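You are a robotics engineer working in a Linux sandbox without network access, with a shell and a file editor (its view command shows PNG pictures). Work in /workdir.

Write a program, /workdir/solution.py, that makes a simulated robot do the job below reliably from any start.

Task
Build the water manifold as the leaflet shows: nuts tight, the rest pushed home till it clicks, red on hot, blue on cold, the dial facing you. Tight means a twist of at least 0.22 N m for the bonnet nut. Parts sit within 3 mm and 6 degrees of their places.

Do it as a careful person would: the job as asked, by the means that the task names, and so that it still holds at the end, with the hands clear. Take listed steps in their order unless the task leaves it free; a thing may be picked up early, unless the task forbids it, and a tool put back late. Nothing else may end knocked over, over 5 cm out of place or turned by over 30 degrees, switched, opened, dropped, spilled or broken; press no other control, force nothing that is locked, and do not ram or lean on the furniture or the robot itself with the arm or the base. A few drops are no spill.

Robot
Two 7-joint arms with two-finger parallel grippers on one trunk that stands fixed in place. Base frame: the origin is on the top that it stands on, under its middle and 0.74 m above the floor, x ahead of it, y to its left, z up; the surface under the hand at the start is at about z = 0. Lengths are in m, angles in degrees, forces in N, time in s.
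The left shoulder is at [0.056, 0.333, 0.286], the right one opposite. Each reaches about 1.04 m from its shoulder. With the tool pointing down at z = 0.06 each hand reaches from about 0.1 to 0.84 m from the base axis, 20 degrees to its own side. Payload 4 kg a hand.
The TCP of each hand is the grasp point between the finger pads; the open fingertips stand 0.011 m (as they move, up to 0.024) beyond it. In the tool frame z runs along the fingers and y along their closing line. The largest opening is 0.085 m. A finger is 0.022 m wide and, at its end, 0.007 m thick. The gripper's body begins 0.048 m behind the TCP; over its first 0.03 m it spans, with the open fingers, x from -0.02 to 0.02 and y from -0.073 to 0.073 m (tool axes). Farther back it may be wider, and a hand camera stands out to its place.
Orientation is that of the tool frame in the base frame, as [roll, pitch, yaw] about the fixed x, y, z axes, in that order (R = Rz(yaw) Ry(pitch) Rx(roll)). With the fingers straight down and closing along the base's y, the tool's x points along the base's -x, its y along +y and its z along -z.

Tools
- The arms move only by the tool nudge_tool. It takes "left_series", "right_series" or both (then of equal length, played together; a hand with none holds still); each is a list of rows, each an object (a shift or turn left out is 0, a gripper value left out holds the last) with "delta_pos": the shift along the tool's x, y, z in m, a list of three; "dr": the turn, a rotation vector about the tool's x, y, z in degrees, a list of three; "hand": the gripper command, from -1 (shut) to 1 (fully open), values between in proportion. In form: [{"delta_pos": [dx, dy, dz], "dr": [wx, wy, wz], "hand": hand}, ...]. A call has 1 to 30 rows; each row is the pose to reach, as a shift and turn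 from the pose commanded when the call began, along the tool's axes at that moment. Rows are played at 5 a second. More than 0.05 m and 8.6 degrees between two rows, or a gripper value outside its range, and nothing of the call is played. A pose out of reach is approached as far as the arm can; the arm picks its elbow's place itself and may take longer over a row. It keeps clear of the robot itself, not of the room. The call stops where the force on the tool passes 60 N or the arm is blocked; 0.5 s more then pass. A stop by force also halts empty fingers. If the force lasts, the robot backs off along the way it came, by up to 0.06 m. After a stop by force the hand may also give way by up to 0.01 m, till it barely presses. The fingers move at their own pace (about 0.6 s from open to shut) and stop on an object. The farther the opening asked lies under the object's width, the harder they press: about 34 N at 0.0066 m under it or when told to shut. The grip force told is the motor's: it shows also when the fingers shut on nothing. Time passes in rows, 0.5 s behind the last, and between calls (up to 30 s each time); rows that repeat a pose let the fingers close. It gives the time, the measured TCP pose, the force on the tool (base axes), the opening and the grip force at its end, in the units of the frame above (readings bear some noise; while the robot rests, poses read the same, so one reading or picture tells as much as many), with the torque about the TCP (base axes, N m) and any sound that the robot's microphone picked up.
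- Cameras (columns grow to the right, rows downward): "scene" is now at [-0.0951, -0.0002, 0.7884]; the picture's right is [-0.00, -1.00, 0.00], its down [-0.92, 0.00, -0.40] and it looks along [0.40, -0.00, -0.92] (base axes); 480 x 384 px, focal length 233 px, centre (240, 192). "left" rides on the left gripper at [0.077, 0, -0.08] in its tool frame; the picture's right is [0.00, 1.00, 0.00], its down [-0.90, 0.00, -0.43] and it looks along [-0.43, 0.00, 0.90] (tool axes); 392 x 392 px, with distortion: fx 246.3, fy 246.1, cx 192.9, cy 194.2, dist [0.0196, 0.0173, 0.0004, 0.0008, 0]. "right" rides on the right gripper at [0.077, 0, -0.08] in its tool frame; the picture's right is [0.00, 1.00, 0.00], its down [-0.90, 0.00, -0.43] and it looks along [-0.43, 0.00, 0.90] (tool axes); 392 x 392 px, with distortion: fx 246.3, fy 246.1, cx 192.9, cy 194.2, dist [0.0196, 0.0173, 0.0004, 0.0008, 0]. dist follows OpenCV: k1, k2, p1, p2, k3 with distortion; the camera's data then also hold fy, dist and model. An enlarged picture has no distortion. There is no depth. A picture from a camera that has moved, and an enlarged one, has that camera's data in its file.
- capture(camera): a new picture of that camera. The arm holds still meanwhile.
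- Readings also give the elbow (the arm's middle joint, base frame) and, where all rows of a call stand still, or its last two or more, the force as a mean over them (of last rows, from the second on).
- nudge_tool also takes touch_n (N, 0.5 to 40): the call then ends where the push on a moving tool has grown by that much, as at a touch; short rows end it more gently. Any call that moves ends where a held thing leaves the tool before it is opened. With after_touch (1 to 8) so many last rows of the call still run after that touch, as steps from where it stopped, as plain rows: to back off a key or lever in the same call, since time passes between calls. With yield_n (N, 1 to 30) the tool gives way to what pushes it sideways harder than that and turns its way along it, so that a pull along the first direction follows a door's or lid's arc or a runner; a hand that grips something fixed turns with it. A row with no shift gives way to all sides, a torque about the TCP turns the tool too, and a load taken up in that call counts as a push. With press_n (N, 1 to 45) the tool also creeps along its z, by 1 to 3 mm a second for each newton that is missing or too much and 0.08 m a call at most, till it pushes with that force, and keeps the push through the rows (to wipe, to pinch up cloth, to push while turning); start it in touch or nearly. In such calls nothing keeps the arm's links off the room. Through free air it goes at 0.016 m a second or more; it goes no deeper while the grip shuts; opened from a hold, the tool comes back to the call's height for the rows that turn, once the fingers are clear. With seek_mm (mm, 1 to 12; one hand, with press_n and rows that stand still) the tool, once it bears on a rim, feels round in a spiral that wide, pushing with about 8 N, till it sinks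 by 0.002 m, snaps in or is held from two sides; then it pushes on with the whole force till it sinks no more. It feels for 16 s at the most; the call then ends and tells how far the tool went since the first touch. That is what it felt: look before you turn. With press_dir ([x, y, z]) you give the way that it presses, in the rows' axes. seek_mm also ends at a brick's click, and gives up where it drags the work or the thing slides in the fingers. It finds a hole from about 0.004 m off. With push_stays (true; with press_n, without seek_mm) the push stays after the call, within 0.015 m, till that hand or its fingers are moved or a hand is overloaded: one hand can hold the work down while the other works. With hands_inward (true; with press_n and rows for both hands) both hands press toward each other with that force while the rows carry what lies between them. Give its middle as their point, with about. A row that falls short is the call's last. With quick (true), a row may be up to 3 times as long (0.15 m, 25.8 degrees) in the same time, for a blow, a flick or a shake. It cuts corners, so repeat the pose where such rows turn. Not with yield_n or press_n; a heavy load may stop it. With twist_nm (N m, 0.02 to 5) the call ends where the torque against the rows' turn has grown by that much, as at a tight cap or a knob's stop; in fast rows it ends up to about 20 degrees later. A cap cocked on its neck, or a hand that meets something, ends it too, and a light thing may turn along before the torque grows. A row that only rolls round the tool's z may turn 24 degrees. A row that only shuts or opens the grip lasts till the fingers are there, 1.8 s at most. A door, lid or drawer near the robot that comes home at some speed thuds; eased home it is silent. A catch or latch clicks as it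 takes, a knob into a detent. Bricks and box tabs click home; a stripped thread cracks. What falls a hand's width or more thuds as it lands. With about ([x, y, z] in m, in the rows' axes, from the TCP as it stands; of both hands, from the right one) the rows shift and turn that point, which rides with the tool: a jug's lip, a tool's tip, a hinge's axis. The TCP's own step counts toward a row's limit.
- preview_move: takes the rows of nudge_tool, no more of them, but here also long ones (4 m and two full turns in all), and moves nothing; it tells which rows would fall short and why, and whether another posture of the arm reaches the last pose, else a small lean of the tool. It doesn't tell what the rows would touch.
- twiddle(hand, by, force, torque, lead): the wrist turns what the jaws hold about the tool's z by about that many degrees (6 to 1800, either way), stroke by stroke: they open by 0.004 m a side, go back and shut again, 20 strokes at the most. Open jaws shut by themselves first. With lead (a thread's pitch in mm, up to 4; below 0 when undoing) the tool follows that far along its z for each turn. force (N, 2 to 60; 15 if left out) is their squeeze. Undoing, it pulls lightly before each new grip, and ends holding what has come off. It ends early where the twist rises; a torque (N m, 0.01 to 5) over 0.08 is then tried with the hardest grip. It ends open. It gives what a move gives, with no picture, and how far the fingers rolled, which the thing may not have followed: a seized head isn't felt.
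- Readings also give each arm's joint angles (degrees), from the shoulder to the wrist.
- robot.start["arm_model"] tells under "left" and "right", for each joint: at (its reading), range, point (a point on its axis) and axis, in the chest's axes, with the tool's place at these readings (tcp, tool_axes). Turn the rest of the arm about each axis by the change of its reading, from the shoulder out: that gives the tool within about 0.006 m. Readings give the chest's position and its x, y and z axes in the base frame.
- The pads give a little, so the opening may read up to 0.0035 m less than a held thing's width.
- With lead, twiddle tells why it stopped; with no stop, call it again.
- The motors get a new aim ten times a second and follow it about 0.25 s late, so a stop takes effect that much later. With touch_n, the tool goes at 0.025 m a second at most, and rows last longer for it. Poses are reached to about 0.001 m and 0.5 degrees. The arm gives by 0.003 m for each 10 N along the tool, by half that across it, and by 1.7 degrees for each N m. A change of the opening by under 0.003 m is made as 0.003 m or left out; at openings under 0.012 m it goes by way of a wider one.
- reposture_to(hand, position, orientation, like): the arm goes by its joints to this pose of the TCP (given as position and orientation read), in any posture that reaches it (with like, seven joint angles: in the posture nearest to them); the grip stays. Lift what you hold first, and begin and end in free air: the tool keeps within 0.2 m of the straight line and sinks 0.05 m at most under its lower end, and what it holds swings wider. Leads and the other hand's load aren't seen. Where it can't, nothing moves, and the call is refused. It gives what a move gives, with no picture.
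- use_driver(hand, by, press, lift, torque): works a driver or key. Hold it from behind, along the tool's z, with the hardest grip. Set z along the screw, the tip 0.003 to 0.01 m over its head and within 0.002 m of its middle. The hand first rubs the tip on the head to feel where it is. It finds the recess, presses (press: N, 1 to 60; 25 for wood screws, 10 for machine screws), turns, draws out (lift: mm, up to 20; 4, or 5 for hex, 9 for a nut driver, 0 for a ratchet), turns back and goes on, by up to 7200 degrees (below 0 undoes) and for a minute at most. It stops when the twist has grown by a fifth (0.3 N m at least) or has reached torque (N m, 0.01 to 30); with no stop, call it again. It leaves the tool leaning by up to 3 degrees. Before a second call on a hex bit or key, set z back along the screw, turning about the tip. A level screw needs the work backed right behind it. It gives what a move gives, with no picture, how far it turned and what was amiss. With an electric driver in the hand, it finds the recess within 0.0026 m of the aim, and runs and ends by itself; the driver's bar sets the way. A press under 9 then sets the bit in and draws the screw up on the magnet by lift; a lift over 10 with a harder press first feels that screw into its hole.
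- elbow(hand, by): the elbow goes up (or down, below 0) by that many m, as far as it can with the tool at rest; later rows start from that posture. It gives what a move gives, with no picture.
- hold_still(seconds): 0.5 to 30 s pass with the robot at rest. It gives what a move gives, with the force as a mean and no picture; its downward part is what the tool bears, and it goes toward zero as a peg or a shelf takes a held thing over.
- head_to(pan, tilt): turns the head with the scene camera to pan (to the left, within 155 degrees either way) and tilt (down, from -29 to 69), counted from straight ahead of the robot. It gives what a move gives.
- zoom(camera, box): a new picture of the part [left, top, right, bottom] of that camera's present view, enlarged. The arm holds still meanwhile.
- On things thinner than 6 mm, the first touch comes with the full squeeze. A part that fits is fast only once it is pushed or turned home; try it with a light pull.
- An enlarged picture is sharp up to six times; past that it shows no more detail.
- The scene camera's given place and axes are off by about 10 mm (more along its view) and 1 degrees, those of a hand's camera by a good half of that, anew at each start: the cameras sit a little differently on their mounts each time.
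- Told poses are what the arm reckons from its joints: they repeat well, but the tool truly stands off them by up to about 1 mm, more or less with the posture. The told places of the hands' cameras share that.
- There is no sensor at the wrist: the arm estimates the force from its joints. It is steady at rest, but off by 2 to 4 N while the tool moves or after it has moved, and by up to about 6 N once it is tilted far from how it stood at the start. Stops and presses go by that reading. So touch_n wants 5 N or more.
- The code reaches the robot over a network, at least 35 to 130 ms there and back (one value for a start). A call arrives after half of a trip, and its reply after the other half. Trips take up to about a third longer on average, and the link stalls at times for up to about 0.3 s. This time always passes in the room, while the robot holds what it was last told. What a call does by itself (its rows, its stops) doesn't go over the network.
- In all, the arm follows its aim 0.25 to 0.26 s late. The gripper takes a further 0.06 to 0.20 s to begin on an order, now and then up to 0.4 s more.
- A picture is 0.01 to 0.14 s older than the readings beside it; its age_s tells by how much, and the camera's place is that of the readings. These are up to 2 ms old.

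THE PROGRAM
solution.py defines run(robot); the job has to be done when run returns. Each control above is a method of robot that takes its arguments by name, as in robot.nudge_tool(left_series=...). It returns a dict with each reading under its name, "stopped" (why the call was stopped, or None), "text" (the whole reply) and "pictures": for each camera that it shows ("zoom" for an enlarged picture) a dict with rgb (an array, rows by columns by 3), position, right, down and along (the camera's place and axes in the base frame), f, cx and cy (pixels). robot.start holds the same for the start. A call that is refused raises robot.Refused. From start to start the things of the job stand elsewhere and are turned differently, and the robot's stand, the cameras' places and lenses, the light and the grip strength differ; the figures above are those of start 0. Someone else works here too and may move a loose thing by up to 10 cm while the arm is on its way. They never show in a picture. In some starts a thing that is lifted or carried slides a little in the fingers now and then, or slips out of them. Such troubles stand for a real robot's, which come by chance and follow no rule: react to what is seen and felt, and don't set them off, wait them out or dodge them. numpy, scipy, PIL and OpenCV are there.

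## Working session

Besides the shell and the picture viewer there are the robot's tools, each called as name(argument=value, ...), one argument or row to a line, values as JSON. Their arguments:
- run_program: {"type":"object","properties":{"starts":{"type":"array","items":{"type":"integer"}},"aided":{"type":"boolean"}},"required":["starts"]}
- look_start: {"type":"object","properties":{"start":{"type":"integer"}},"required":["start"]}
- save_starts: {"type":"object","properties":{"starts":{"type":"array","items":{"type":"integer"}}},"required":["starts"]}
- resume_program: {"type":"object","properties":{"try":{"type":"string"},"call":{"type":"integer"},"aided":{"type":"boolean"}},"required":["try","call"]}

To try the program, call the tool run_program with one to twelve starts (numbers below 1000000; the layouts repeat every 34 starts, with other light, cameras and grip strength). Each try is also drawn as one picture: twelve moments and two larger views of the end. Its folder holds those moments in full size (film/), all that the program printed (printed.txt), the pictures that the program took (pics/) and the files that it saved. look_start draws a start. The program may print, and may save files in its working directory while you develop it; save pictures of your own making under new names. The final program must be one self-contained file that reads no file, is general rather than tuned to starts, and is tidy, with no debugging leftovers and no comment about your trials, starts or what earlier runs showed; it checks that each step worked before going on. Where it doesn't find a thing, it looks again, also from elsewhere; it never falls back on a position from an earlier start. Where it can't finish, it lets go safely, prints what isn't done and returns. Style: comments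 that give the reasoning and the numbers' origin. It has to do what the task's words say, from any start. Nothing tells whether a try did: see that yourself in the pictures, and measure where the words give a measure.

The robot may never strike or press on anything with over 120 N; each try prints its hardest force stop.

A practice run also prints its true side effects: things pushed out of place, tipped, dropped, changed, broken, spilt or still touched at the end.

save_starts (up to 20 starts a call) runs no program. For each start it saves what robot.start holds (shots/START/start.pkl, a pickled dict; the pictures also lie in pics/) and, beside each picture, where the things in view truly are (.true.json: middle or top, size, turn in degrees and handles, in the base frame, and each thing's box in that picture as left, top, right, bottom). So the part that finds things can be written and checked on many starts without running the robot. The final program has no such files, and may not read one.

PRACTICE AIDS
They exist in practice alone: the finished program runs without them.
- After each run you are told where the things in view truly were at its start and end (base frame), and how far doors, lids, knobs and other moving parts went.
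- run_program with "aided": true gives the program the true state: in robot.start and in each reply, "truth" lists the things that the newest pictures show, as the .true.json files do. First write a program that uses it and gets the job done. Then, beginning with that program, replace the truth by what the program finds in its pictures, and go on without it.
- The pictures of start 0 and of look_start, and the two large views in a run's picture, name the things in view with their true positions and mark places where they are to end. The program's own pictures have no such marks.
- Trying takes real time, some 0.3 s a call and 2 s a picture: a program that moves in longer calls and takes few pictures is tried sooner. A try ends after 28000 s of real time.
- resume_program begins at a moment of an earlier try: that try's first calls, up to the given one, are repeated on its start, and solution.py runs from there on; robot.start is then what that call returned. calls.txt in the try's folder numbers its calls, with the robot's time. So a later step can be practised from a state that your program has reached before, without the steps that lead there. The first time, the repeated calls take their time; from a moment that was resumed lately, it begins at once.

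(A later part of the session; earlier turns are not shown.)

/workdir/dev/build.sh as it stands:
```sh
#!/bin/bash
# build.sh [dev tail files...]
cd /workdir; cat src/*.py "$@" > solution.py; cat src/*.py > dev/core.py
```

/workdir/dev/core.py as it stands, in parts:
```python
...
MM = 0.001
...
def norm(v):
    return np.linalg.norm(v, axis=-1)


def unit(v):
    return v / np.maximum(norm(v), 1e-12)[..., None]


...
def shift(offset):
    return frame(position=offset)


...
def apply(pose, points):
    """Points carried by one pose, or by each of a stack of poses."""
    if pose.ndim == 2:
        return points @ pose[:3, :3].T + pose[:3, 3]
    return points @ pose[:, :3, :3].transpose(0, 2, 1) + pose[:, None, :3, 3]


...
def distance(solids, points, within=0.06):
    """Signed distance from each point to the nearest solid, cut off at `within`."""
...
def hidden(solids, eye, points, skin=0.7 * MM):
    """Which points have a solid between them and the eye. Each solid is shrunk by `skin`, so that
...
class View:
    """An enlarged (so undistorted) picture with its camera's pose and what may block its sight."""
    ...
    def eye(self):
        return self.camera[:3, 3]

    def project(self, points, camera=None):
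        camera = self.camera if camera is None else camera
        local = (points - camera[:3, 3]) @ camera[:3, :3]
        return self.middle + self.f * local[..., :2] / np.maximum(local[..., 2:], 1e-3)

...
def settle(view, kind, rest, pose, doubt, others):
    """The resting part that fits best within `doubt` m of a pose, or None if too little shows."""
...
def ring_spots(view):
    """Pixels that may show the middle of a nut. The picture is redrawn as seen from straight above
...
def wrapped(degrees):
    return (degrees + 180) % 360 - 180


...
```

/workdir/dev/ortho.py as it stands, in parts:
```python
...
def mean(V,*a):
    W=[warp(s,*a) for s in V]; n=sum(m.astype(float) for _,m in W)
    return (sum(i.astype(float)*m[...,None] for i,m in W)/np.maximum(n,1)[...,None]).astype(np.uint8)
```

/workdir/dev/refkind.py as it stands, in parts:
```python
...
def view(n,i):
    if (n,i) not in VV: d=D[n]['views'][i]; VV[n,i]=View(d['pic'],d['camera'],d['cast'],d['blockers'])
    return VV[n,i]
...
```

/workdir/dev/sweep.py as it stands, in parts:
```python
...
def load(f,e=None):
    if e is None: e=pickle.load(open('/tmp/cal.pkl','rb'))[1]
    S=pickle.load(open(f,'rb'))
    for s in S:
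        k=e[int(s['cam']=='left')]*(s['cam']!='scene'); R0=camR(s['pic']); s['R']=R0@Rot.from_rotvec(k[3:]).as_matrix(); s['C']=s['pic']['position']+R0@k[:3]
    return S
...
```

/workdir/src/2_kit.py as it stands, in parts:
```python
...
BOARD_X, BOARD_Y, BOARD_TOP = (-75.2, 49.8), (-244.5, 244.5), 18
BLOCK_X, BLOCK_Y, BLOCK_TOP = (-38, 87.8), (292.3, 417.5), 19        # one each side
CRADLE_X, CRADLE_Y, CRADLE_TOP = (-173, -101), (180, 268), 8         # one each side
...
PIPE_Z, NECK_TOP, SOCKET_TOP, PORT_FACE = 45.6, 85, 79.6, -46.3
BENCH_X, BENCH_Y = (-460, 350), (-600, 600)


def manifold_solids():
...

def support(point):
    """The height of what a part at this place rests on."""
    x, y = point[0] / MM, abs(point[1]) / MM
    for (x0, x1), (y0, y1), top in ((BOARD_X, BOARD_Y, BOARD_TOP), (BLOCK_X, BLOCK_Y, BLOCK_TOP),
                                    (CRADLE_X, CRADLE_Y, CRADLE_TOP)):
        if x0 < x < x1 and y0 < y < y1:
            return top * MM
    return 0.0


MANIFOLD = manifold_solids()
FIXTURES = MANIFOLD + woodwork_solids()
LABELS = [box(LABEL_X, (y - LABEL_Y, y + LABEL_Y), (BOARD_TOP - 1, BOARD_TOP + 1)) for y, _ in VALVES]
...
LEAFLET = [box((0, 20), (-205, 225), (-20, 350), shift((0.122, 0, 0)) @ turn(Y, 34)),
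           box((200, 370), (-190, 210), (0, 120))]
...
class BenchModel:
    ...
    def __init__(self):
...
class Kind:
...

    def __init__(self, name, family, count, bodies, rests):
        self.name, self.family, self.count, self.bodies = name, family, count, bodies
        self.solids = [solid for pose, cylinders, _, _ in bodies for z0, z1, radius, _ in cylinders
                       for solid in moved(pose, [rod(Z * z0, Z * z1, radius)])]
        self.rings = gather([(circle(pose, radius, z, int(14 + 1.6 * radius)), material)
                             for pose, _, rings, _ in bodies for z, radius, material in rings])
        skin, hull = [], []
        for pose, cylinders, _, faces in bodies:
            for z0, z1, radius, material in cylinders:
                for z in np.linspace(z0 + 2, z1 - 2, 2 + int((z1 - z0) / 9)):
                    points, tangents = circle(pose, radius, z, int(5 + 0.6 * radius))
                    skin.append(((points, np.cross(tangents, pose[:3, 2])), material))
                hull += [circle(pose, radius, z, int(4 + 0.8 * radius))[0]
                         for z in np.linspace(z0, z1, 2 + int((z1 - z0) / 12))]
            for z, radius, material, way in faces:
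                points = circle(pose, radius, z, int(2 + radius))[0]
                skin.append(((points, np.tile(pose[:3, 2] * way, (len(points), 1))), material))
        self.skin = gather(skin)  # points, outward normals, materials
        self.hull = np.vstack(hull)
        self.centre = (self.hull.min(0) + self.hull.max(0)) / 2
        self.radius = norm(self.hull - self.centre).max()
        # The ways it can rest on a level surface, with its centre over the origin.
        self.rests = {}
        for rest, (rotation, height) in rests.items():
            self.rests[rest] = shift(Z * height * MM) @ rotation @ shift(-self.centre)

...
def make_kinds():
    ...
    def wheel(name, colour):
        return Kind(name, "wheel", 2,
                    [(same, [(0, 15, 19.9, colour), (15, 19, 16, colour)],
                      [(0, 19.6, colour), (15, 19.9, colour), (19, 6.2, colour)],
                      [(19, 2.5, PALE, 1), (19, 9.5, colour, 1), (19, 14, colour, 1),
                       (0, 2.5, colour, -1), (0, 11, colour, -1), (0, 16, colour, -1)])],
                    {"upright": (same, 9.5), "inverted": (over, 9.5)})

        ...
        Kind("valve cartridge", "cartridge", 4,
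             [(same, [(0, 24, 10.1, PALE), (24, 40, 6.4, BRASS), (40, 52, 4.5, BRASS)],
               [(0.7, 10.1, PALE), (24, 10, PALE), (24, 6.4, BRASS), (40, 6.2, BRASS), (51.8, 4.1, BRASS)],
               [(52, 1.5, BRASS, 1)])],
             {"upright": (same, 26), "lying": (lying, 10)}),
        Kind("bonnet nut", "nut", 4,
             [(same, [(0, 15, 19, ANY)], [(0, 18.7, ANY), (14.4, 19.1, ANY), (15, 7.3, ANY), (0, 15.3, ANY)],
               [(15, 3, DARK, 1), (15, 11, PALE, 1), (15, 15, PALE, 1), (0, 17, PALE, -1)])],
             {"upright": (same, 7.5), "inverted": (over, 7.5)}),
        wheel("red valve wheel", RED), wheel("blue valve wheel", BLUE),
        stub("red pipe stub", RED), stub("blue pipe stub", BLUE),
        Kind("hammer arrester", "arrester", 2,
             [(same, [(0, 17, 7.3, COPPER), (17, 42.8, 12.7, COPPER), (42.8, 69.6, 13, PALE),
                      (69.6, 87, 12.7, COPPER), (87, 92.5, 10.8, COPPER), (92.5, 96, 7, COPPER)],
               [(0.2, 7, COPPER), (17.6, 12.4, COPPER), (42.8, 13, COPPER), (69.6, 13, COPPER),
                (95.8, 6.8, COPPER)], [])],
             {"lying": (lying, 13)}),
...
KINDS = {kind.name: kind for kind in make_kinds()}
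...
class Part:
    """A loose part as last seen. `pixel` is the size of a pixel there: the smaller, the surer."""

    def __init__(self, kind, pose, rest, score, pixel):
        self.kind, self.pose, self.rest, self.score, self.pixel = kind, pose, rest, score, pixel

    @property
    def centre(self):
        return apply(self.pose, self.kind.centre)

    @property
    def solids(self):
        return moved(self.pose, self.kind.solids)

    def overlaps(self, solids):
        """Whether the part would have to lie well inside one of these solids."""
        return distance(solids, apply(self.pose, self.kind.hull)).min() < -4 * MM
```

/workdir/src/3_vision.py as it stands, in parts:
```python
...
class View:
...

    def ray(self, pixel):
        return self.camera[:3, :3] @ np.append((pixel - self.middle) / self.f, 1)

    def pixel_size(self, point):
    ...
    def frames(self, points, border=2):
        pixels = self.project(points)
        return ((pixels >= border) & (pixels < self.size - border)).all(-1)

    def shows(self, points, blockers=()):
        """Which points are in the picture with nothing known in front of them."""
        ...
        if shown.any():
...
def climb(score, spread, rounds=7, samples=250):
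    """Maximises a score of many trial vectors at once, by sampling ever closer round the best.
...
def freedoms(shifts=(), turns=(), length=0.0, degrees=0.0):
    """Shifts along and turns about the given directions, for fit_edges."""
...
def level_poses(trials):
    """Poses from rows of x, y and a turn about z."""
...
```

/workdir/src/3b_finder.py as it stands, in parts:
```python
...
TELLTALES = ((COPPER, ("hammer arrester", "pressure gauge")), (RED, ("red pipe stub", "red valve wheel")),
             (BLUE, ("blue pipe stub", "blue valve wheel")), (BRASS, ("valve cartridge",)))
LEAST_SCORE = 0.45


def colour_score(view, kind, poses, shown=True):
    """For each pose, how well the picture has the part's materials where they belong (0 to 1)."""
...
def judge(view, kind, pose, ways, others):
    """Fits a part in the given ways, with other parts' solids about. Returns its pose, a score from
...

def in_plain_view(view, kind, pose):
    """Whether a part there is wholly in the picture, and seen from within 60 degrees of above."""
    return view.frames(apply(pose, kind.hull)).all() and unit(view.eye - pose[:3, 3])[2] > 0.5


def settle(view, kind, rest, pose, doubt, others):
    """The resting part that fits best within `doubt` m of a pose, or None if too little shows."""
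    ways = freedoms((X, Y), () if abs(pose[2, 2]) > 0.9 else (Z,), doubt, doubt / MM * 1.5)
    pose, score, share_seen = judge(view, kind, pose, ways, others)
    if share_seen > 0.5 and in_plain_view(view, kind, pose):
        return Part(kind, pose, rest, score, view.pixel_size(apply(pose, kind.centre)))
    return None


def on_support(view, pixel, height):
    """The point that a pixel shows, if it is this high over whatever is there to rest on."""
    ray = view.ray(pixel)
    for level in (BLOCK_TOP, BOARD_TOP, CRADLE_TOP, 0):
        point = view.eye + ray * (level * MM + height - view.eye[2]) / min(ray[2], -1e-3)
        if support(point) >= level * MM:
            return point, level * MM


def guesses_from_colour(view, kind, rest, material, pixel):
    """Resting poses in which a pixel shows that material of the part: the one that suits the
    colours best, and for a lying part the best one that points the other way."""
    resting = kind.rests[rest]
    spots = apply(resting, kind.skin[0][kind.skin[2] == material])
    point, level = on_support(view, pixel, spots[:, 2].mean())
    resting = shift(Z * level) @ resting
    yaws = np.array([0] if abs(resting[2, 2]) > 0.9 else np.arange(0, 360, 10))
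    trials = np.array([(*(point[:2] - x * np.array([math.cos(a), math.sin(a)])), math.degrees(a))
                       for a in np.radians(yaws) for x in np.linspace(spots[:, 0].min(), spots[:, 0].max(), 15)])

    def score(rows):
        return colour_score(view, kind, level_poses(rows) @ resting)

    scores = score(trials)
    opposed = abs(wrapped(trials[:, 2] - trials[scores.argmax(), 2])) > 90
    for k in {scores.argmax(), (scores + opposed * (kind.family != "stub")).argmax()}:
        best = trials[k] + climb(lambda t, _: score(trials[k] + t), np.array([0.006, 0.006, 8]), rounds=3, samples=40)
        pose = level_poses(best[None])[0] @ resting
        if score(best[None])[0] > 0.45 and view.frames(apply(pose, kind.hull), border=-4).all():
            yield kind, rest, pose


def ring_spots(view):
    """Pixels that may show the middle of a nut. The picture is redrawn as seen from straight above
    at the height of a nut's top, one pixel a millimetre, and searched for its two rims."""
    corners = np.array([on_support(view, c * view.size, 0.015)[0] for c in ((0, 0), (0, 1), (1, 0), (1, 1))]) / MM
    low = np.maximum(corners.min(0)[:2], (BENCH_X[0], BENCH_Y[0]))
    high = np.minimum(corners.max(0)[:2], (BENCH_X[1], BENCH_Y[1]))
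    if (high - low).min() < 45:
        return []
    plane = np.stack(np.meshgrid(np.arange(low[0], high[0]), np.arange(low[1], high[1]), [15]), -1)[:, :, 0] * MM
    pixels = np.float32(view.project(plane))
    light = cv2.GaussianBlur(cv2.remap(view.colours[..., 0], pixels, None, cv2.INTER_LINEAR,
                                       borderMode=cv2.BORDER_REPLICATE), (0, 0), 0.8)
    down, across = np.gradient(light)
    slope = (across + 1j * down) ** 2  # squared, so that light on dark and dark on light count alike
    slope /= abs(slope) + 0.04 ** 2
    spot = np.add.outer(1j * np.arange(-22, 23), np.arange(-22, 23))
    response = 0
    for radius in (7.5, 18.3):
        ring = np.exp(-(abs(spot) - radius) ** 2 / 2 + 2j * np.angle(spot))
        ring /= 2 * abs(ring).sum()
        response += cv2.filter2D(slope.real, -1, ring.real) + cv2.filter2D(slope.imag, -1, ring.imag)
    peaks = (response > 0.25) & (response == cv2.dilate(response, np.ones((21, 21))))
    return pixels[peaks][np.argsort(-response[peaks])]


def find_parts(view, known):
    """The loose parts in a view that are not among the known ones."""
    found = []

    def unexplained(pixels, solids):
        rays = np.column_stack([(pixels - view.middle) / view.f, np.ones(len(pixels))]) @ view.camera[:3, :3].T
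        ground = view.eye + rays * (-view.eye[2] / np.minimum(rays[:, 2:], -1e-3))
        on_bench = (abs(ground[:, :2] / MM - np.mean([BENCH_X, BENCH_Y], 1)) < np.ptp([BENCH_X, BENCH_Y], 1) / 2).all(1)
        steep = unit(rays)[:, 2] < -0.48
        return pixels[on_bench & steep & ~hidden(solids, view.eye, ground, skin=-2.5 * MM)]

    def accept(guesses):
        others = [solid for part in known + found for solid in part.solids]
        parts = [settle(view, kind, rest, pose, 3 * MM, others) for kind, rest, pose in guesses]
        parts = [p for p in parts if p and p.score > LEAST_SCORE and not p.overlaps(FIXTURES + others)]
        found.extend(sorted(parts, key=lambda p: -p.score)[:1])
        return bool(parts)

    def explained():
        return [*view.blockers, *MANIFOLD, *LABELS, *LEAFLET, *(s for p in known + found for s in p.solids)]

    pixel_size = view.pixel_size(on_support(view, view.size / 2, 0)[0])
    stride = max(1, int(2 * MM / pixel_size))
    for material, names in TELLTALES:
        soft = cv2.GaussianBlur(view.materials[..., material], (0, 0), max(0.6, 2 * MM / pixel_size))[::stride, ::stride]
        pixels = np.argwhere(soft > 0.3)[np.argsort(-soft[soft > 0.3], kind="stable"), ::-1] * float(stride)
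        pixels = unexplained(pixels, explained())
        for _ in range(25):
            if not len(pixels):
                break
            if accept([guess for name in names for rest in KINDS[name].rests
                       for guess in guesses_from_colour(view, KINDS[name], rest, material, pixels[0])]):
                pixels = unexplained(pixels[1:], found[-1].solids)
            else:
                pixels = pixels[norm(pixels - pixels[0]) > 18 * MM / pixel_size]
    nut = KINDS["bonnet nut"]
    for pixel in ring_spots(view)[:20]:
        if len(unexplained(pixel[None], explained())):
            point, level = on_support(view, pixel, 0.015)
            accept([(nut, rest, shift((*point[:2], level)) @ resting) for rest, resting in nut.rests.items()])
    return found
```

```bash
cd /workdir && cat dev/collect.py dev/evalfind.py dev/showrec.py dev/viz.py; ls runs; ls shots; cat runs/017_start*/calls.txt | head -60
```

```text
import pickle, time
np.set_printoptions(precision=4,suppress=True,linewidth=200)
def run(robot):
    t0=time.time()
    room=Room(robot); sight=Sight(room); truth={}; store=[]
    call=room.link.call
    def logged(control,**kw):
        c=room.link.readings['clock']; r=call(control,**kw)
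        for t in r.get('truth') or []: truth[(t['name'],tuple(np.round(t['centre'],2)))]=t
        if control=='zoom': logged.pic=r['pictures']['zoom']
        return r
    room.link.call=logged
    snap=Camera.snapshot
    def snapshot(self,*a):
        v=snap(self,*a); store.append((self,logged.pic,v.blockers,snapshot.tag)); return v
    snapshot.tag='cal'
    Camera.snapshot=snapshot
    sight.find_bench(); print(room.head.bench[:3,3])
    for a in room.arms: room.park(a)
    print('head',sight.calibrate_head(),room.head.bench[:3,3])
    for a in room.arms:
        a.bench=levelled(room.head.bench)
        v,res=sight.calibrate_hand(a)
        print(a.name,len(v),round(res,2),a.bench[:3,3],rotation_between(np.eye(4),a.bench),a.correction[:3,3]*1000,rotation_between(np.eye(4),a.correction))
    for a in room.arms: room.park(a)
    snapshot.tag='survey'
    for x in (-0.21,0.12):
        for y in (-0.37,0,0.37): sight.head_picture(np.array([x,y,0]),0.52)
    snapshot.tag='close'
    rng=np.random.default_rng(int(room.head.lens['f']*10))
    T=[t for t in truth.values()]; rng.shuffle(T)
    T.sort(key=lambda t:('gauge' not in t['name'])+0.5*('arrester' not in t['name'])*(rng.random()<0.8))
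    for a,ts in zip(room.arms,(T[0:10:2],T[1:10:2])):
        for t in ts:
            p=apply(inverse(a.bench),np.array(t['centre']))
            tools,joints,cost=room.viewpoints(a,p,0.21,list(itertools.product(range(0,360,30),(-30,0,30))))
            cost+=rng.random(len(cost))*1.5
            if np.isinf(cost.min()): continue
            try: room.go(a,tools[cost.argmin()],joints[cost.argmin()])
            except Setback as e: print(e); continue
            sight.hand_picture(a,p,0.24)
    out=[dict(cam=c.name,pic=p,camera=inverse(c.bench)@camera_pose(p)@c.correction,cast=c.cast,blockers=b,tag=g) for c,p,b,g in store[2:]]
    pickle.dump(dict(views=out,truth=list(truth.values()),bench=[a.bench for a in room.arms],head=room.head.bench,start={k:v for k,v in robot.start.items()}),open('data.pkl','wb'))
    print('real',time.time()-t0,len(truth))
import sys; sys.path.insert(0,"/workdir/dev")
from viz import *
import core, json, glob
from multiprocessing import Pool
def truth_of(n,D):
    T=list(D['truth'])
    for f in glob.glob(f'/workdir/shots/{n%34}/pics/*.true.json'): T+=json.load(open(f))['things']
    B=levelled(D['bench'][0]); out=[]
    for t in T:
        if t['name'] not in KINDS: continue
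        c=apply(inverse(B),np.array(t['centre']))
        if not any(o[0]==t['name'] and norm(o[1]-c)<0.01 for o in out): out.append((t['name'],c,t))
    for name,c in pickle.load(open('/workdir/dev/extra.pkl','rb')).get(n%34,[]):
        if not any(o[0]==name and norm(o[1]-c)<0.02 for o in out): out.append((name,c,None))
    return out
def one(n):
    cv2.setNumThreads(1)
    D=pickle.load(open(f'/workdir/data/{n}.pkl','rb')); T=truth_of(n,D); rec=[]
    for i,d in enumerate(D['views']):
        bl=d['blockers']
        v=View(d['pic'],d['camera'],d['cast'],bl); t=time.time(); F=find_parts(v,[]); t=time.time()-t
        used=set()
        for p in F:
            k=[j for j,o in enumerate(T) if o[0]==p.kind.name and norm((o[1]-p.centre)[:2])<0.009]
            used|=set(k); rec.append(dict(n=n,i=i,tag=d['tag'],what='hit' if k else 'false',name=p.kind.name,rest=p.rest,score=p.score,pose=p.pose,c=p.centre,err=(p.centre-T[k[0]][1]) if k else None,t=t))
        for j,o in enumerate(T):
            if j in used: continue
            pts=o[1]+np.array([(0,0,.005),(.02,0,0),(-.02,0,0),(0,.02,0),(0,-.02,0)])
            if v.shows(pts,MANIFOLD).all() and v.frames(o[1]+np.array([(1,0,0),(-1,0,0),(0,1,0),(0,-1,0),(0,0,.6)])*KINDS[o[0]].radius,4).all() and unit(v.eye-o[1])[2]>0.55: rec.append(dict(n=n,i=i,tag=d['tag'],what='miss',name=o[0],c=o[1],t=t,score=0))
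    return rec
if __name__=='__main__':
    N=[int(a) for a in sys.argv[1:]] or [int(f.split('/')[-1][:-4]) for f in glob.glob('/workdir/data/*.pkl')]
    with Pool(2) as P: R=sum(P.map(one,N),[])
    pickle.dump(R,open('/tmp/rec.pkl','wb'))
    for tag in ('survey','cal','close'):
        print(tag,'time',np.mean([r['t'] for r in R if r['tag']==tag]).round(2))
        for name in KINDS:
            Q=[r for r in R if r['tag']==tag and r['name']==name]; H=[r for r in Q if r['what']=='hit']
            e=np.array([r['err'] for r in H]).reshape(-1,3)*1000
            print(f'  {name:17s} hit {len(H):3d} miss {sum(r["what"]=="miss" for r in Q):3d}','score',np.percentile([r['score'] for r in H] or [0],(5,50)).round(2),'err',np.percentile(norm(e[:,:2]) if len(e) else [0],(50,90,100)).round(1),'false',sorted([round(r['score'],2) for r in Q if r['what']=='false'])[::-1][:8])
import sys; sys.path.insert(0,"/workdir/dev")
from viz import *
R=pickle.load(open('/tmp/rec.pkl','rb')); D={}
def real(r): return sum(1 for o in R if o['what']=='false' and o['n']==r['n'] and o['name']==r['name'] and o['score']>0.78 and norm(o['c']-r['c'])<0.006)>=2 and r['name'] in('pressure gauge','hammer arrester','blue valve wheel')
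Q=[r for r in R if eval(sys.argv[1])]; Q.sort(key=lambda r:-r['score']); print(len(Q))
N=int(sys.argv[2]) if len(sys.argv)>2 else 60; S=int(sys.argv[3]) if len(sys.argv)>3 else 150
if len(Q)>N: Q=[Q[int(i)] for i in np.linspace(0,len(Q)-1,N)]
ims=[]
for r in Q:
    if r['n'] not in D: D[r['n']]=pickle.load(open(f"/workdir/data/{r['n']}.pkl",'rb'))
    d=D[r['n']]['views'][r['i']]; v=View(d['pic'],d['camera'],d['cast'],d['blockers'])
    u=v.project(r['c']); w=(KINDS[r['name']].radius+0.018)/v.pixel_size(r['c']); k=S/2/w
    A=np.array([[k,0,S/2-k*u[0]],[0,k,S/2-k*u[1]]]); im=cv2.warpAffine(d['pic']['rgb'],A,(S,S),flags=cv2.INTER_CUBIC)
    if 'pose' in r:
        for p in EdgeMatch(v,KINDS[r['name']],r['pose'],FIXTURES).pixels: x,y=np.rint(A@[*p,1]).astype(int); im[y:y+1,x:x+1]=(0,255,0)
    cv2.putText(im,f"{r['n']}/{r['i']} {r['name'].split()[-1][:4]} {r.get('rest','')[:6]} {r['score']:.2f}",(1,10),0,0.36,(255,255,0)); ims.append(im)
tiles(ims,1540//(S+4))
import sys; sys.path.insert(0,'/workdir/dev')
import numpy as np, cv2, pickle, time
from core import *
np.set_printoptions(precision=4,suppress=True,linewidth=200)
def overlay(rgb,view,items,scale=2,crop=None,blockers=()):
    im=cv2.resize(np.asarray(rgb),None,fx=scale,fy=scale,interpolation=cv2.INTER_CUBIC)
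    for model,pose in items:
        m=EdgeMatch(view,model,pose,blockers)
        for u in m.pixels: cv2.circle(im,tuple(int(round(v)) for v in ((u+.5)*scale-.5)),1,(0,255,0),-1)
    return im
def stack(rows,f='/tmp/a.png'):
    R=[]
    for r in rows:
        h=max(i.shape[0] for i in r); R.append(np.hstack([np.pad(i,((0,h-i.shape[0]),(0,4),(0,0))) for i in r]))
    w=max(i.shape[1] for i in R); cv2.imwrite(f,np.vstack([np.pad(i,((0,4),(0,w-i.shape[1]),(0,0))) for i in R])[:,:,::-1])
def tiles(ims,cols,f='/tmp/a.png'): stack([ims[i:i+cols] for i in range(0,len(ims),cols)],f)
PAL=np.array([(255,0,0),(0,60,255),(255,130,30),(255,255,0),(0,0,0),(0,0,0),(0,130,90),(0,0,0),(0,0,0)],np.float32)
def matmap(v): return np.clip(v.materials@PAL,0,255).astype(np.uint8)
def big(im,k): return cv2.resize(im,None,fx=k,fy=k,interpolation=cv2.INTER_NEAREST)
002_start1
003_start0
004_start0
005_start0
006_start0
007_start0
008_start0
009_start0
010_start0
011_start0
012_start0
013_start0
014_start0
015_start0
016_start0
017_start1
017_start10
017_start12
017_start14
017_start15
017_start16
017_start2
017_start4
017_start5
017_start8
0
1
10
11
12
13
14
15
16
2
3
4
5
6
7
8
9
1 0.2 s zoom
2 6.8 s reposture_to
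3 9.3 s reposture_to
4 11.7 s reposture_to
5 11.8 s zoom
6 14.5 s reposture_to
7 16.8 s reposture_to
8 16.9 s zoom
9 20.3 s reposture_to
10 20.4 s zoom
11 23.2 s reposture_to
12 23.3 s zoom
13 30.0 s reposture_to
14 30.1 s zoom
15 35.0 s reposture_to
16 35.2 s zoom
17 38.1 s reposture_to
18 40.5 s reposture_to
19 43.4 s reposture_to
20 46.2 s reposture_to
21 46.3 s zoom
22 50.0 s reposture_to
23 50.1 s zoom
24 52.8 s reposture_to
25 52.9 s zoom
26 58.2 s reposture_to
27 58.4 s zoom
28 63.9 s reposture_to
29 64.0 s zoom
30 67.2 s reposture_to
31 70.2 s reposture_to
32 70.3 s zoom
33 70.5 s zoom
34 70.7 s zoom
35 70.8 s zoom
36 71.0 s zoom
37 71.1 s zoom
38 74.3 s reposture_to
39 77.5 s reposture_to
40 80.3 s reposture_to
41 80.4 s zoom
42 86.0 s reposture_to
43 86.1 s zoom
44 87.1 s reposture_to
45 95.3 s reposture_to
46 96.3 s reposture_to
47 96.4 s zoom
48 97.7 s reposture_to
49 100.6 s reposture_to
50 103.6 s reposture_to
51 115.7 s reposture_to
52 116.9 s reposture_to
53 117.0 s zoom
54 118.0 s reposture_to
55 123.2 s reposture_to
56 128.3 s reposture_to
57 129.4 s reposture_to
58 129.5 s zoom
59 131.0 s reposture_to
60 134.8 s reposture_to
```

View /workdir/start0/pics/000_scene.png

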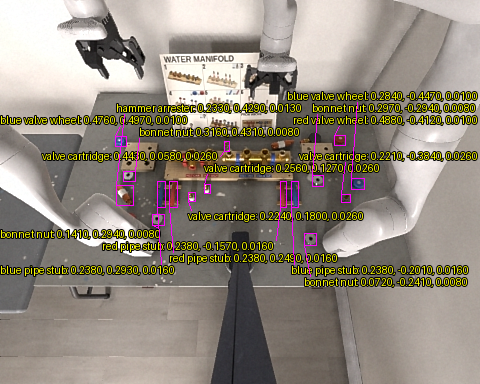

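```bash
cd /workdir && ls -la /tmp/rec.pkl && python dev/showrec.py "r['what']=='miss'" 60 150
```

```text
-rw-r--r-- 1 agent agent 293680 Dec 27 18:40 /tmp/rec.pkl
49
```

View /tmp/a.png

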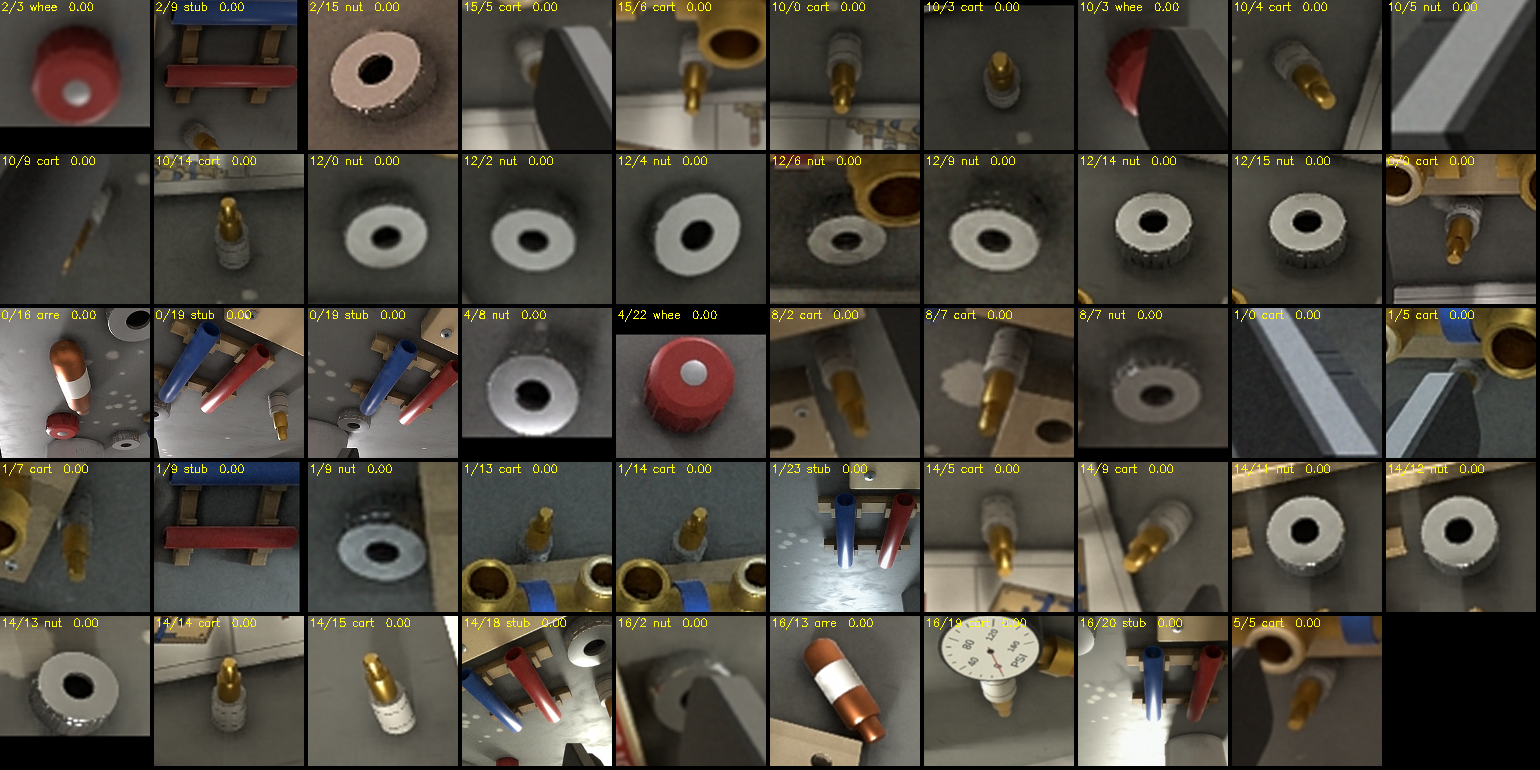

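```bash
cd /workdir && cat > /tmp/dbg.py <<'E'
import sys; sys.path.insert(0,"/workdir/dev")
from viz import *
R=pickle.load(open('/tmp/rec.pkl','rb'))
for n,i,nm in [(12,14,'nut'),(14,11,'nut'),(14,13,'nut'),(10,14,'cart'),(14,14,'cart'),(14,15,'cart'),(2,15,'nut'),(16,13,'arr'),(1,13,'cart'),(4,22,'whe'),(0,16,'arr'),(8,7,'cart')]:
    d=pickle.load(open(f'/workdir/data/{n}.pkl','rb'))['views'][i]; v=View(d['pic'],d['camera'],d['cast'],d['blockers'])
    for r in R:
        if r['n']==n and r['i']==i and r['what']=='miss' and nm in r['name']:
            k=KINDS[r['name']]; c=r['c']; rest=list(k.rests)[0]
            p=settle(v,k,rest,shift((*c[:2],0))@k.rests[rest],0.003,[])
            ray=v.ray(v.project(c)); g=v.eye+ray*(-v.eye[2]/ray[2])
            print(n,i,nm,c.round(3),p and round(p.score,2),p and p.overlaps(FIXTURES),[hidden(s,v.eye,g[None],skin=-.0025)[0] for s in (v.blockers,MANIFOLD,LEAFLET)],[ (o['name'],o['rest'],round(o['score'],2),o['c'].round(3)) for o in R if o['n']==n and o['i']==i and o['what']=='false'])
            if nm=='nut': print('   ring',[round(float(x),1) for x in norm(np.array(ring_spots(v))-v.project(c+Z*0.007))][:20])
E
python /tmp/dbg.py
```

```text
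12 14 nut [0.112 0.135 0.008] 0.91 False [np.False_, np.False_, np.False_] []
   ring [0.5, 198.6, 108.2, 330.3, 123.0, 191.8, 308.8, 77.1, 259.9, 190.0, 218.7, 55.6, 315.1, 65.2, 79.0, 260.3, 173.5, 65.0, 80.7, 65.4]
14 11 nut [-0.112  0.151  0.008] 0.93 False [np.True_, np.False_, np.False_] []
   ring [0.1, 127.7, 108.2, 108.6, 131.1, 123.4, 178.0, 114.2, 344.1, 133.6, 166.6, 120.4, 78.5, 237.4, 137.3, 127.5, 89.7, 235.7, 96.9, 79.6]
14 13 nut [-0.096 -0.337  0.008] None None [np.False_, np.False_, np.False_] []
   ring [183.9, 1.5, 143.3, 178.4, 172.1, 137.4, 82.5, 229.5, 38.0, 130.0, 82.0, 263.4, 241.1, 252.9, 303.0, 318.7, 236.8, 231.2, 126.7, 150.0]
10 14 cart [0.12  0.079 0.026] 0.69 False [np.False_, np.False_, np.True_] []
14 14 cart [ 0.133 -0.055  0.026] 0.69 False [np.False_, np.False_, np.True_] []
14 15 cart [0.247 0.261 0.026] 0.83 False [np.True_, np.False_, np.False_] []
2 15 nut [0.049 0.5   0.008] 0.88 False [np.True_, np.False_, np.False_] [('bonnet nut', 'inverted', 0.47, array([0.06 , 0.307, 0.027]))]
   ring [0.3, 186.7, 298.4, 385.6, 361.6, 119.4, 366.6, 188.3, 105.6, 444.9, 402.2, 242.4]
16 13 arr [ 0.118 -0.394  0.032] 0.18 True [np.False_, np.False_, np.False_] [('hammer arrester', 'lying', np.float32(0.78), array([ 0.134, -0.4  ,  0.013])), ('bonnet nut', 'inverted', 0.51, array([ 0.208, -0.237,  0.008]))]
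1 13 cart [ 0.061 -0.187  0.026] 0.75 False [np.False_, np.False_, np.False_] [('valve cartridge', 'upright', np.float32(0.64), array([ 0.048, -0.18 ,  0.044])), ('bonnet nut', 'inverted', 0.5, array([-0.067, -0.315,  0.008]))]
4 22 whe [-0.13   0.459  0.01 ] None None [np.False_, np.False_, np.False_] []
0 16 arr [-0.142  0.384  0.013] None None [np.False_, np.False_, np.False_] []
8 7 cart [-0.048 -0.279  0.026] 0.7 False [np.False_, np.False_, np.False_] [('valve cartridge', 'upright', np.float32(0.64), array([-0.048, -0.251,  0.044]))]
```

```bash
cd /workdir && python - <<'E'
import re
p='src/3b_finder.py'; s=open(p).read()
s=s.replace('''LEAST_SCORE = 0.45
''','''# Parts score about 0.8 (19 in 20 of them over 0.62); stains and pieces of other parts under 0.6.
FOUND, STILL_THERE = 0.62, 0.45
''')
s=s.replace('''def in_plain_view(view, kind, pose):
    """Whether a part there is wholly in the picture, and seen from within 60 degrees of above."""
    return view.frames(apply(pose, kind.hull)).all() and unit(view.eye - pose[:3, 3])[2] > 0.5


def settle(view, kind, rest, pose, doubt, others):
    """The resting part that fits best within `doubt` m of a pose, or None if too little shows."""
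    ways = freedoms((X, Y), () if abs(pose[2, 2]) > 0.9 else (Z,), doubt, doubt / MM * 1.5)
    pose, score, share_seen = judge(view, kind, pose, ways, others)
    if share_seen > 0.5 and in_plain_view(view, kind, pose):
        return Part(kind, pose, rest, score, view.pixel_size(apply(pose, kind.centre)))
    return None


def on_support(view, pixel, height):
    """The point that a pixel shows, if it is this high over whatever is there to rest on."""
    ray = view.ray(pixel)
    for level in (BLOCK_TOP, BOARD_TOP, CRADLE_TOP, 0):
        point = view.eye + ray * (level * MM + height - view.eye[2]) / min(ray[2], -1e-3)
        if support(point) >= level * MM:
            return point, level * MM
''','''def in_plain_view(view, kind, pose, border=2):
    """Whether a part there is wholly in the picture, and seen from within 60 degrees of above."""
    return view.frames(apply(pose, kind.hull), border).all() and unit(view.eye - pose[:3, 3])[2] > 0.5


def settle(view, kind, rest, pose, doubt, others):
    """The resting part that fits best within `doubt` m of a pose, or None if too little shows."""
    ways = freedoms((X, Y), () if abs(pose[2, 2]) > 0.9 else (Z,), doubt, doubt / MM * 1.5)
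    pose, score, share_seen = judge(view, kind, pose, ways, others)
    if share_seen > 0.5:
        return Part(kind, pose, rest, score, view.pixel_size(apply(pose, kind.centre)))
    return None


def on_supports(view, pixel, height):
    """The points that a pixel may show, if it is this high over something to rest on, with the
    level of that. Near the edge of the board there are two answers."""
    for level in np.array((BLOCK_TOP, BOARD_TOP, CRADLE_TOP, 0)) * MM:
        point = view.at_height(pixel, level + height)
        if level == 0 or support(point) == level:
            yield point, level
''')
old=s[s.index('def guesses_from_colour'):s.index('def ring_spots')]
new='''def guesses_from_colour(view, kind, rest, material, pixel):
    """Resting poses in which a pixel shows that material of the part: the one that suits the
    colours best, and for a lying part the best one that points the other way."""
    spots = apply(kind.rests[rest], kind.skin[0][kind.skin[2] == material])
    yaws = np.array([0] if abs(kind.rests[rest][2, 2]) > 0.9 else np.arange(0, 360, 10))
    for point, level in on_supports(view, pixel, spots[:, 2].mean()):
        resting = shift(Z * level) @ kind.rests[rest]
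        trials = np.array([(*(point[:2] - x * np.array([math.cos(a), math.sin(a)])), math.degrees(a))
                           for a in np.radians(yaws) for x in np.linspace(spots[:, 0].min(), spots[:, 0].max(), 15)])

        def score(rows):
            return colour_score(view, kind, level_poses(rows) @ resting)

        scores = score(trials)
        opposed = abs(wrapped(trials[:, 2] - trials[scores.argmax(), 2])) > 90
        for k in {scores.argmax(), (scores + opposed * (kind.family != "stub")).argmax()}:
            best = trials[k] + climb(lambda t, _: score(trials[k] + t), np.array([0.006, 0.006, 8]), rounds=3, samples=40)
            pose = level_poses(best[None])[0] @ resting
            if score(best[None])[0] > 0.45 and in_plain_view(view, kind, pose):
                yield kind, rest, pose


'''
s=s.replace(old,new)
s=s.replace("corners = np.array([on_support(view, c * view.size, 0.015)[0] for c in ((0, 0), (0, 1), (1, 0), (1, 1))]) / MM","corners = view.at_height(np.array([(0, 0), (0, 1), (1, 0), (1, 1)]) * view.size, 0.015) / MM")
old=s[s.index('def find_parts'):]
new='''def find_parts(view, known):
    """The loose parts in a view that are not among the known ones."""
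    found = []

    def unexplained(pixels):
        """The pixels that show the bench, and neither the manifold nor a known part on it."""
        ground, tops = view.at_height(pixels, 0), view.at_height(pixels, TALLEST)
        solids = MANIFOLD + LABELS + [solid for part in known + found for solid in part.solids]
        return pixels[on_bench(ground) & (unit(view.eye - ground)[:, 2] > 0.48)
                      & ~hidden(solids, view.eye, ground, skin=-2.5 * MM) & ~hidden(LEAFLET, view.eye, tops)]

    def accept(guesses):
        others, parts = [solid for part in known + found for solid in part.solids], []
        for part in filter(None, (settle(view, kind, rest, pose, 3 * MM, others) for kind, rest, pose in guesses)):
            # A part that has fallen over or lies on the woodwork is rare, and needs better proof.
            part.score *= 0.9 ** ((part.rest not in part.kind.usual) + (part.level > CRADLE_TOP * MM + MM))
            # The border shows that it isn't the end of something larger.
            if (part.score > FOUND and in_plain_view(view, part.kind, part.pose, 0.008 / part.pixel)
                    and abs(support(part.centre) - part.level) < MM and not part.overlaps(FIXTURES + LEAFLET)):
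                parts.append(part)
        found.extend(sorted(parts, key=lambda part: -part.score)[:1])

    pixel_size = view.pixel_size(view.at_height(view.size / 2, 0))
    stride = max(1, int(2 * MM / pixel_size))
    for material, names in TELLTALES:
        soft = cv2.GaussianBlur(view.materials[..., material], (0, 0), max(0.6, 2 * MM / pixel_size))[::stride, ::stride]
        pixels = np.argwhere(soft > 0.3)[np.argsort(-soft[soft > 0.3], kind="stable"), ::-1] * float(stride)
        for _ in range(25):
            pixels = unexplained(pixels)
            if not len(pixels):
                break
            accept([guess for name in names for rest in KINDS[name].rests
                    for guess in guesses_from_colour(view, KINDS[name], rest, material, pixels[0])])
            pixels = pixels[norm(pixels - pixels[0]) > 15 * MM / pixel_size]
    nut = KINDS["bonnet nut"]
    for pixel in ring_spots(view)[:16]:
        if len(unexplained(pixel[None])):
            accept([(nut, rest, shift((*point[:2], level)) @ nut.rests[rest])
                    for point, level in on_supports(view, pixel, 0.015) for rest in ("upright", "inverted")])
    return found


'''
s=s.replace(old,new)
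open(p,'w').write(s)

p='src/3_vision.py'; s=open(p).read()
s=s.replace('''    def ray(self, pixel):
        return self.camera[:3, :3] @ np.append((pixel - self.middle) / self.f, 1)
''','''    def at_height(self, pixels, height):
        """The points that pixels show, if they are at this height."""
        rays = (pixels - self.middle) / self.f @ self.camera[:3, :2].T + self.camera[:3, 2]
        return self.eye + rays * (height - self.eye[2]) / np.minimum(rays[..., 2:], -1e-3)
''')
open(p,'w').write(s)

p='src/2_kit.py'; s=open(p).read()
s=s.replace('''BENCH_X, BENCH_Y = (-460, 350), (-600, 600)
''','''BENCH_X, BENCH_Y = (-460, 350), (-600, 600)
TALLEST = 0.052  # m, of the loose parts: a standing cartridge
''')
s=s.replace('''def support(point):''','''def on_bench(points):
    return (abs(points[..., :2] / MM - np.mean([BENCH_X, BENCH_Y], 1)) < np.ptp([BENCH_X, BENCH_Y], 1) / 2).all(-1)


def support(point):''')
s=s.replace('''    def __init__(self, name, family, count, bodies, rests):
        self.name, self.family, self.count, self.bodies = name, family, count, bodies
''','''    def __init__(self, name, family, count, bodies, rests):
        self.name, self.family, self.count, self.bodies = name, family, count, bodies
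        self.usual = list(rests)[:2 if family == "gauge" else 1]  # how it is laid out
''')
s=s.replace('''{"upright": (same, 9.5), "inverted": (over, 9.5)})''','''{"upright": (same, 9.5), "inverted": (over, 9.5), "lying": (lying, 19.7)})''')
s=s.replace('''{"upright": (same, 7.5), "inverted": (over, 7.5)}),''','''{"upright": (same, 7.5), "inverted": (over, 7.5), "lying": (lying, 18.7)}),''')
s=s.replace('''    def overlaps(self, solids):
        """Whether the part would have to lie well inside one of these solids."""
        return distance(solids, apply(self.pose, self.kind.hull)).min() < -4 * MM
''','''    @property
    def level(self):
        """The height of what it rests on."""
        return self.pose[2, 3] - self.kind.rests[self.rest][2, 3]

    def overlaps(self, solids):
        """Whether the part would have to lie well inside one of these solids."""
        points = np.vstack([self.kind.hull, *(pose[:3, 3] for pose, _, _ in self.kind.solids)])
        return distance(solids, apply(self.pose, points)).min() < -4 * MM
''')
open(p,'w').write(s)
E
dev/build.sh; time python dev/evalfind.py; cat runs/010_start0/printed.txt | cut -c1-260 | head -40
```

```text
survey time 4.06
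  valve cartridge   hit  40 miss   2 score [0.65 0.81] err [0.8 1.9 3.6] false []
  bonnet nut        hit  41 miss   5 score [0.72 0.89] err [0.9 1.7 4.6] false []
  red valve wheel   hit  20 miss   1 score [0.77 0.88] err [0.6 1.6 2. ] false []
  blue valve wheel  hit  14 miss   1 score [0.81 0.87] err [1.1 1.4 2.9] false []
  red pipe stub     hit  38 miss   0 score [0.91 0.93] err [0.7 1.2 1.5] false []
  blue pipe stub    hit  28 miss   0 score [0.84 0.88] err [0.9 1.2 2.1] false []
  hammer arrester   hit  16 miss   4 score [0.76 0.81] err [0.4 2.  4.3] false [np.float64(0.78)]
  pressure gauge    hit   6 miss   3 score [0.74 0.8 ] err [0.3 1.  1.3] false []
cal time 5.45
  valve cartridge   hit  71 miss  16 score [0.64 0.75] err [0.9 2.5 5. ] false [np.float64(0.63)]
  bonnet nut        hit  97 miss  16 score [0.73 0.88] err [0.8 1.3 2.4] false []
  red valve wheel   hit  27 miss   4 score [0.67 0.82] err [1.  2.7 3.8] false []
  blue valve wheel  hit  13 miss   1 score [0.67 0.87] err [1.3 1.9 2.4] false []
  red pipe stub     hit  27 miss   3 score [0.82 0.87] err [1.5 2.  3.2] false []
  blue pipe stub    hit   0 miss   0 score [0. 0.] err [0. 0. 0.] false []
  hammer arrester   hit  12 miss  12 score [0.73 0.79] err [0.8 1.4 1.6] false [np.float64(0.63), np.float64(0.63)]
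  pressure gauge    hit   4 miss   5 score [0.63 0.68] err [1.5 2.  2.1] false []
close time 2.01
  valve cartridge   hit  25 miss   9 score [0.63 0.76] err [0.7 1.6 3. ] false []
  bonnet nut        hit  34 miss   2 score [0.65 0.86] err [0.8 1.6 3.3] false []
  red valve wheel   hit  14 miss   2 score [0.76 0.83] err [0.9 1.4 1.6] false []
  blue valve wheel  hit  14 miss   3 score [0.7  0.81] err [1.  1.9 2.5] false []
  red pipe stub     hit  22 miss   2 score [0.68 0.85] err [1.  2.2 8.4] false [np.float64(0.67), np.float64(0.63)]
  blue pipe stub    hit  21 miss   5 score [0.65 0.81] err [0.9 2.  2.6] false [np.float64(0.64)]
  hammer arrester   hit   8 miss   7 score [0.68 0.76] err [1.2 1.9 2.9] false []
  pressure gauge    hit   0 miss   0 score [0. 0.] err [0. 0. 0.] false [np.float64(0.77)]
grip t 206.9 p [0.3738, -0.0219, 0.0995] [179.8, -0.4, -21.6] F [1.6, -1.2, -1.1] T [0.36, 0.12, 0.12] gap 0.0367 33.7 | 
-23.0 0.48 ; -24.7 0.61 ; -26.7 0.6 ; -28.7 0.52 ; -30.8 0.52 ; -33.1 0.51 ;  t 215.2 p [0.3734, -0.0214, 0.0992] [179.9, -0.4, -33.1] F [0.3, -0.6, -0.4] T [-0.06, 0.36, 0.51] gap 0.0374 33.7 | 
[([0.375, -0.023, 0.082], 139.0, 0)]
-34.9 0.45 ; -37.0 0.31 ; -39.1 0.32 ; -41.4 0.18 ; -43.1 0.34 ; -45.1 0.45 ;  t 224.3 p [0.3741, -0.0216, 0.0994] [-179.9, -0.3, -45.1] F [1.8, 0.8, -0.4] T [-0.18, 0.33, 0.45] gap 0.0381 34.0 | 
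[([0.375, -0.023, 0.082], 138.0, 0)]
 t 226.4 p [0.374, -0.0217, 0.0991] [-179.9, -0.3, -45.7] F [0.7, -1.3, -0.9] T [0.18, 0.14, 0.0] gap 0.0549 0.1 | 
post [-71.   5. -49. 125.   5.  52. 154.] [-67.6, 6.4, -44.8, 124.1, 5.6, 51.6, 154.4] 240.4 [ 0.1 -0.1 -0.1]
 t 242.2 p [0.2836, -0.4469, 0.06] [-179.8, 0.1, 135.0] F [1.2, -0.9, -0.8] T [0.17, 0.23, 0.17] gap 0.0598 0.0 | 
 t 244.4 p [0.284, -0.4471, 0.0276] [-179.8, 0.1, 135.0] F [0.4, -1.0, -1.1] T [0.03, 0.03, 0.13] gap 0.0598 0.2 | 
grip t 245.8 p [0.2841, -0.4474, 0.0277] [179.9, -0.1, 134.9] F [0.1, -0.1, -1.2] T [-0.12, -0.01, 0.05] gap 0.0388 33.6 | 
over t 251.9 p [0.375, -0.0228, 0.1547] [179.7, 0.0, 179.7] F [1.6, -0.9, -1.6] T [0.18, 0.35, -0.04] gap 0.0388 33.9 | 
touch t 254.0 p [0.3751, -0.0228, 0.1308] [179.7, 0.0, 179.7] F [-0.1, 0.4, 0.2] T [0.04, -0.02, 0.06] gap 0.0388 33.7 | stopped in row 7 (right hand): the force on the tool changed by as much as was asked; the commanded pose now lies on the row's line, as far
press8 t 256.1 p [0.3754, -0.0224, 0.1306] [179.7, 0.0, 179.7] F [-1.3, -1.3, 8.3] T [0.0, 0.05, 0.04] gap 0.0388 33.3 | 
press12 t 258.3 p [0.3756, -0.022, 0.1306] [179.8, 0.3, 179.8] F [0.7, -1.3, 11.6] T [0.01, 0.2, 0.06] gap 0.0388 33.8 | 
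press16 t 260.5 p [0.3756, -0.0219, 0.1305] [179.8, 0.4, 179.8] F [0.1, -2.3, 15.8] T [-0.01, 0.2, 0.06] gap 0.0388 33.7 | 
press20 t 262.7 p [0.3756, -0.0219, 0.1304] [179.9, 0.5, 179.8] F [-0.6, -3.3, 19.8] T [-0.02, 0.18, 0.06] gap 0.0388 33.7 | 
 t 266.1 p [0.3749, -0.0227, 0.1709] [-179.8, 0.1, 179.9] F [0.4, -1.0, -0.6] T [0.09, 0.17, -0.07] gap 0.0549 0.0 | 
touch t 269.5 p [0.3742, -0.0223, 0.1462] [-179.8, 0.1, 179.9] F [0.1, -0.8, 1.1] T [0.04, 0.16, 0.08] gap 0.0 27.1 | stopped in row 7 (right hand): the force on the tool changed by as much as was asked; the commanded pose now lies on the row's line, as far al
press20 t 271.7 p [0.3745, -0.0223, 0.1458] [179.9, 0.1, -180.0] F [-4.6, -5.2, 19.7] T [-0.14, 0.4, -0.06] gap 0.0 23.6 | 
press35 t 273.9 p [0.3748, -0.0225, 0.1449] [179.9, 0.2, -179.9] F [-6.0, -9.5, 34.3] T [-0.11, 0.58, 0.09] gap 0.0 23.6 | heard: snap
 t 275.3 p [0.3753, -0.0229, 0.2086] [179.7, 0.2, -180.0] F [0.0, -1.5, -1.0] T [0.33, -0.03, -0.09] gap 0.0 27.0 | 
[{'name': 'valve cartridge', 'centre': [0.375, -0.023, 0.088], 'size': [0.02, 0.02, 0.052], 'yaw': -139.0, 'tilt': 0, 'foot_top_z': [0.062, 0.114]}, {'name': 'bonnet nut', 'centre': [0.375, -0.023, 0.082], 'size': [0.038, 0.038, 0.015], 'yaw': 138.0, 'tilt': 0
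real	8m54.525s
user	16m21.388s
sys	0m2.368s
```

```bash
cd /workdir && python dev/showrec.py "r['what']=='false' or (r['what']=='miss' and (r['tag']!='cal' or r['name'] in ('hammer arrester','pressure gauge')))" 70 150; grep -h -o "stopped in row.*" runs/01*/printed.txt | sed 's/[0-9]\+/N/g' | sort | uniq -c | sort -rn | head -5 | cut -c1-500
```

```text
71
      4 stopped in row N (right hand): the force on the tool changed by as much as was asked; the commanded pose now lies on the row's line, as far along as the tool got
      2 stopped in row N (left hand): the force on the tool changed by as much as was asked; the commanded pose now lies on the row's line, as far along as the tool got
```

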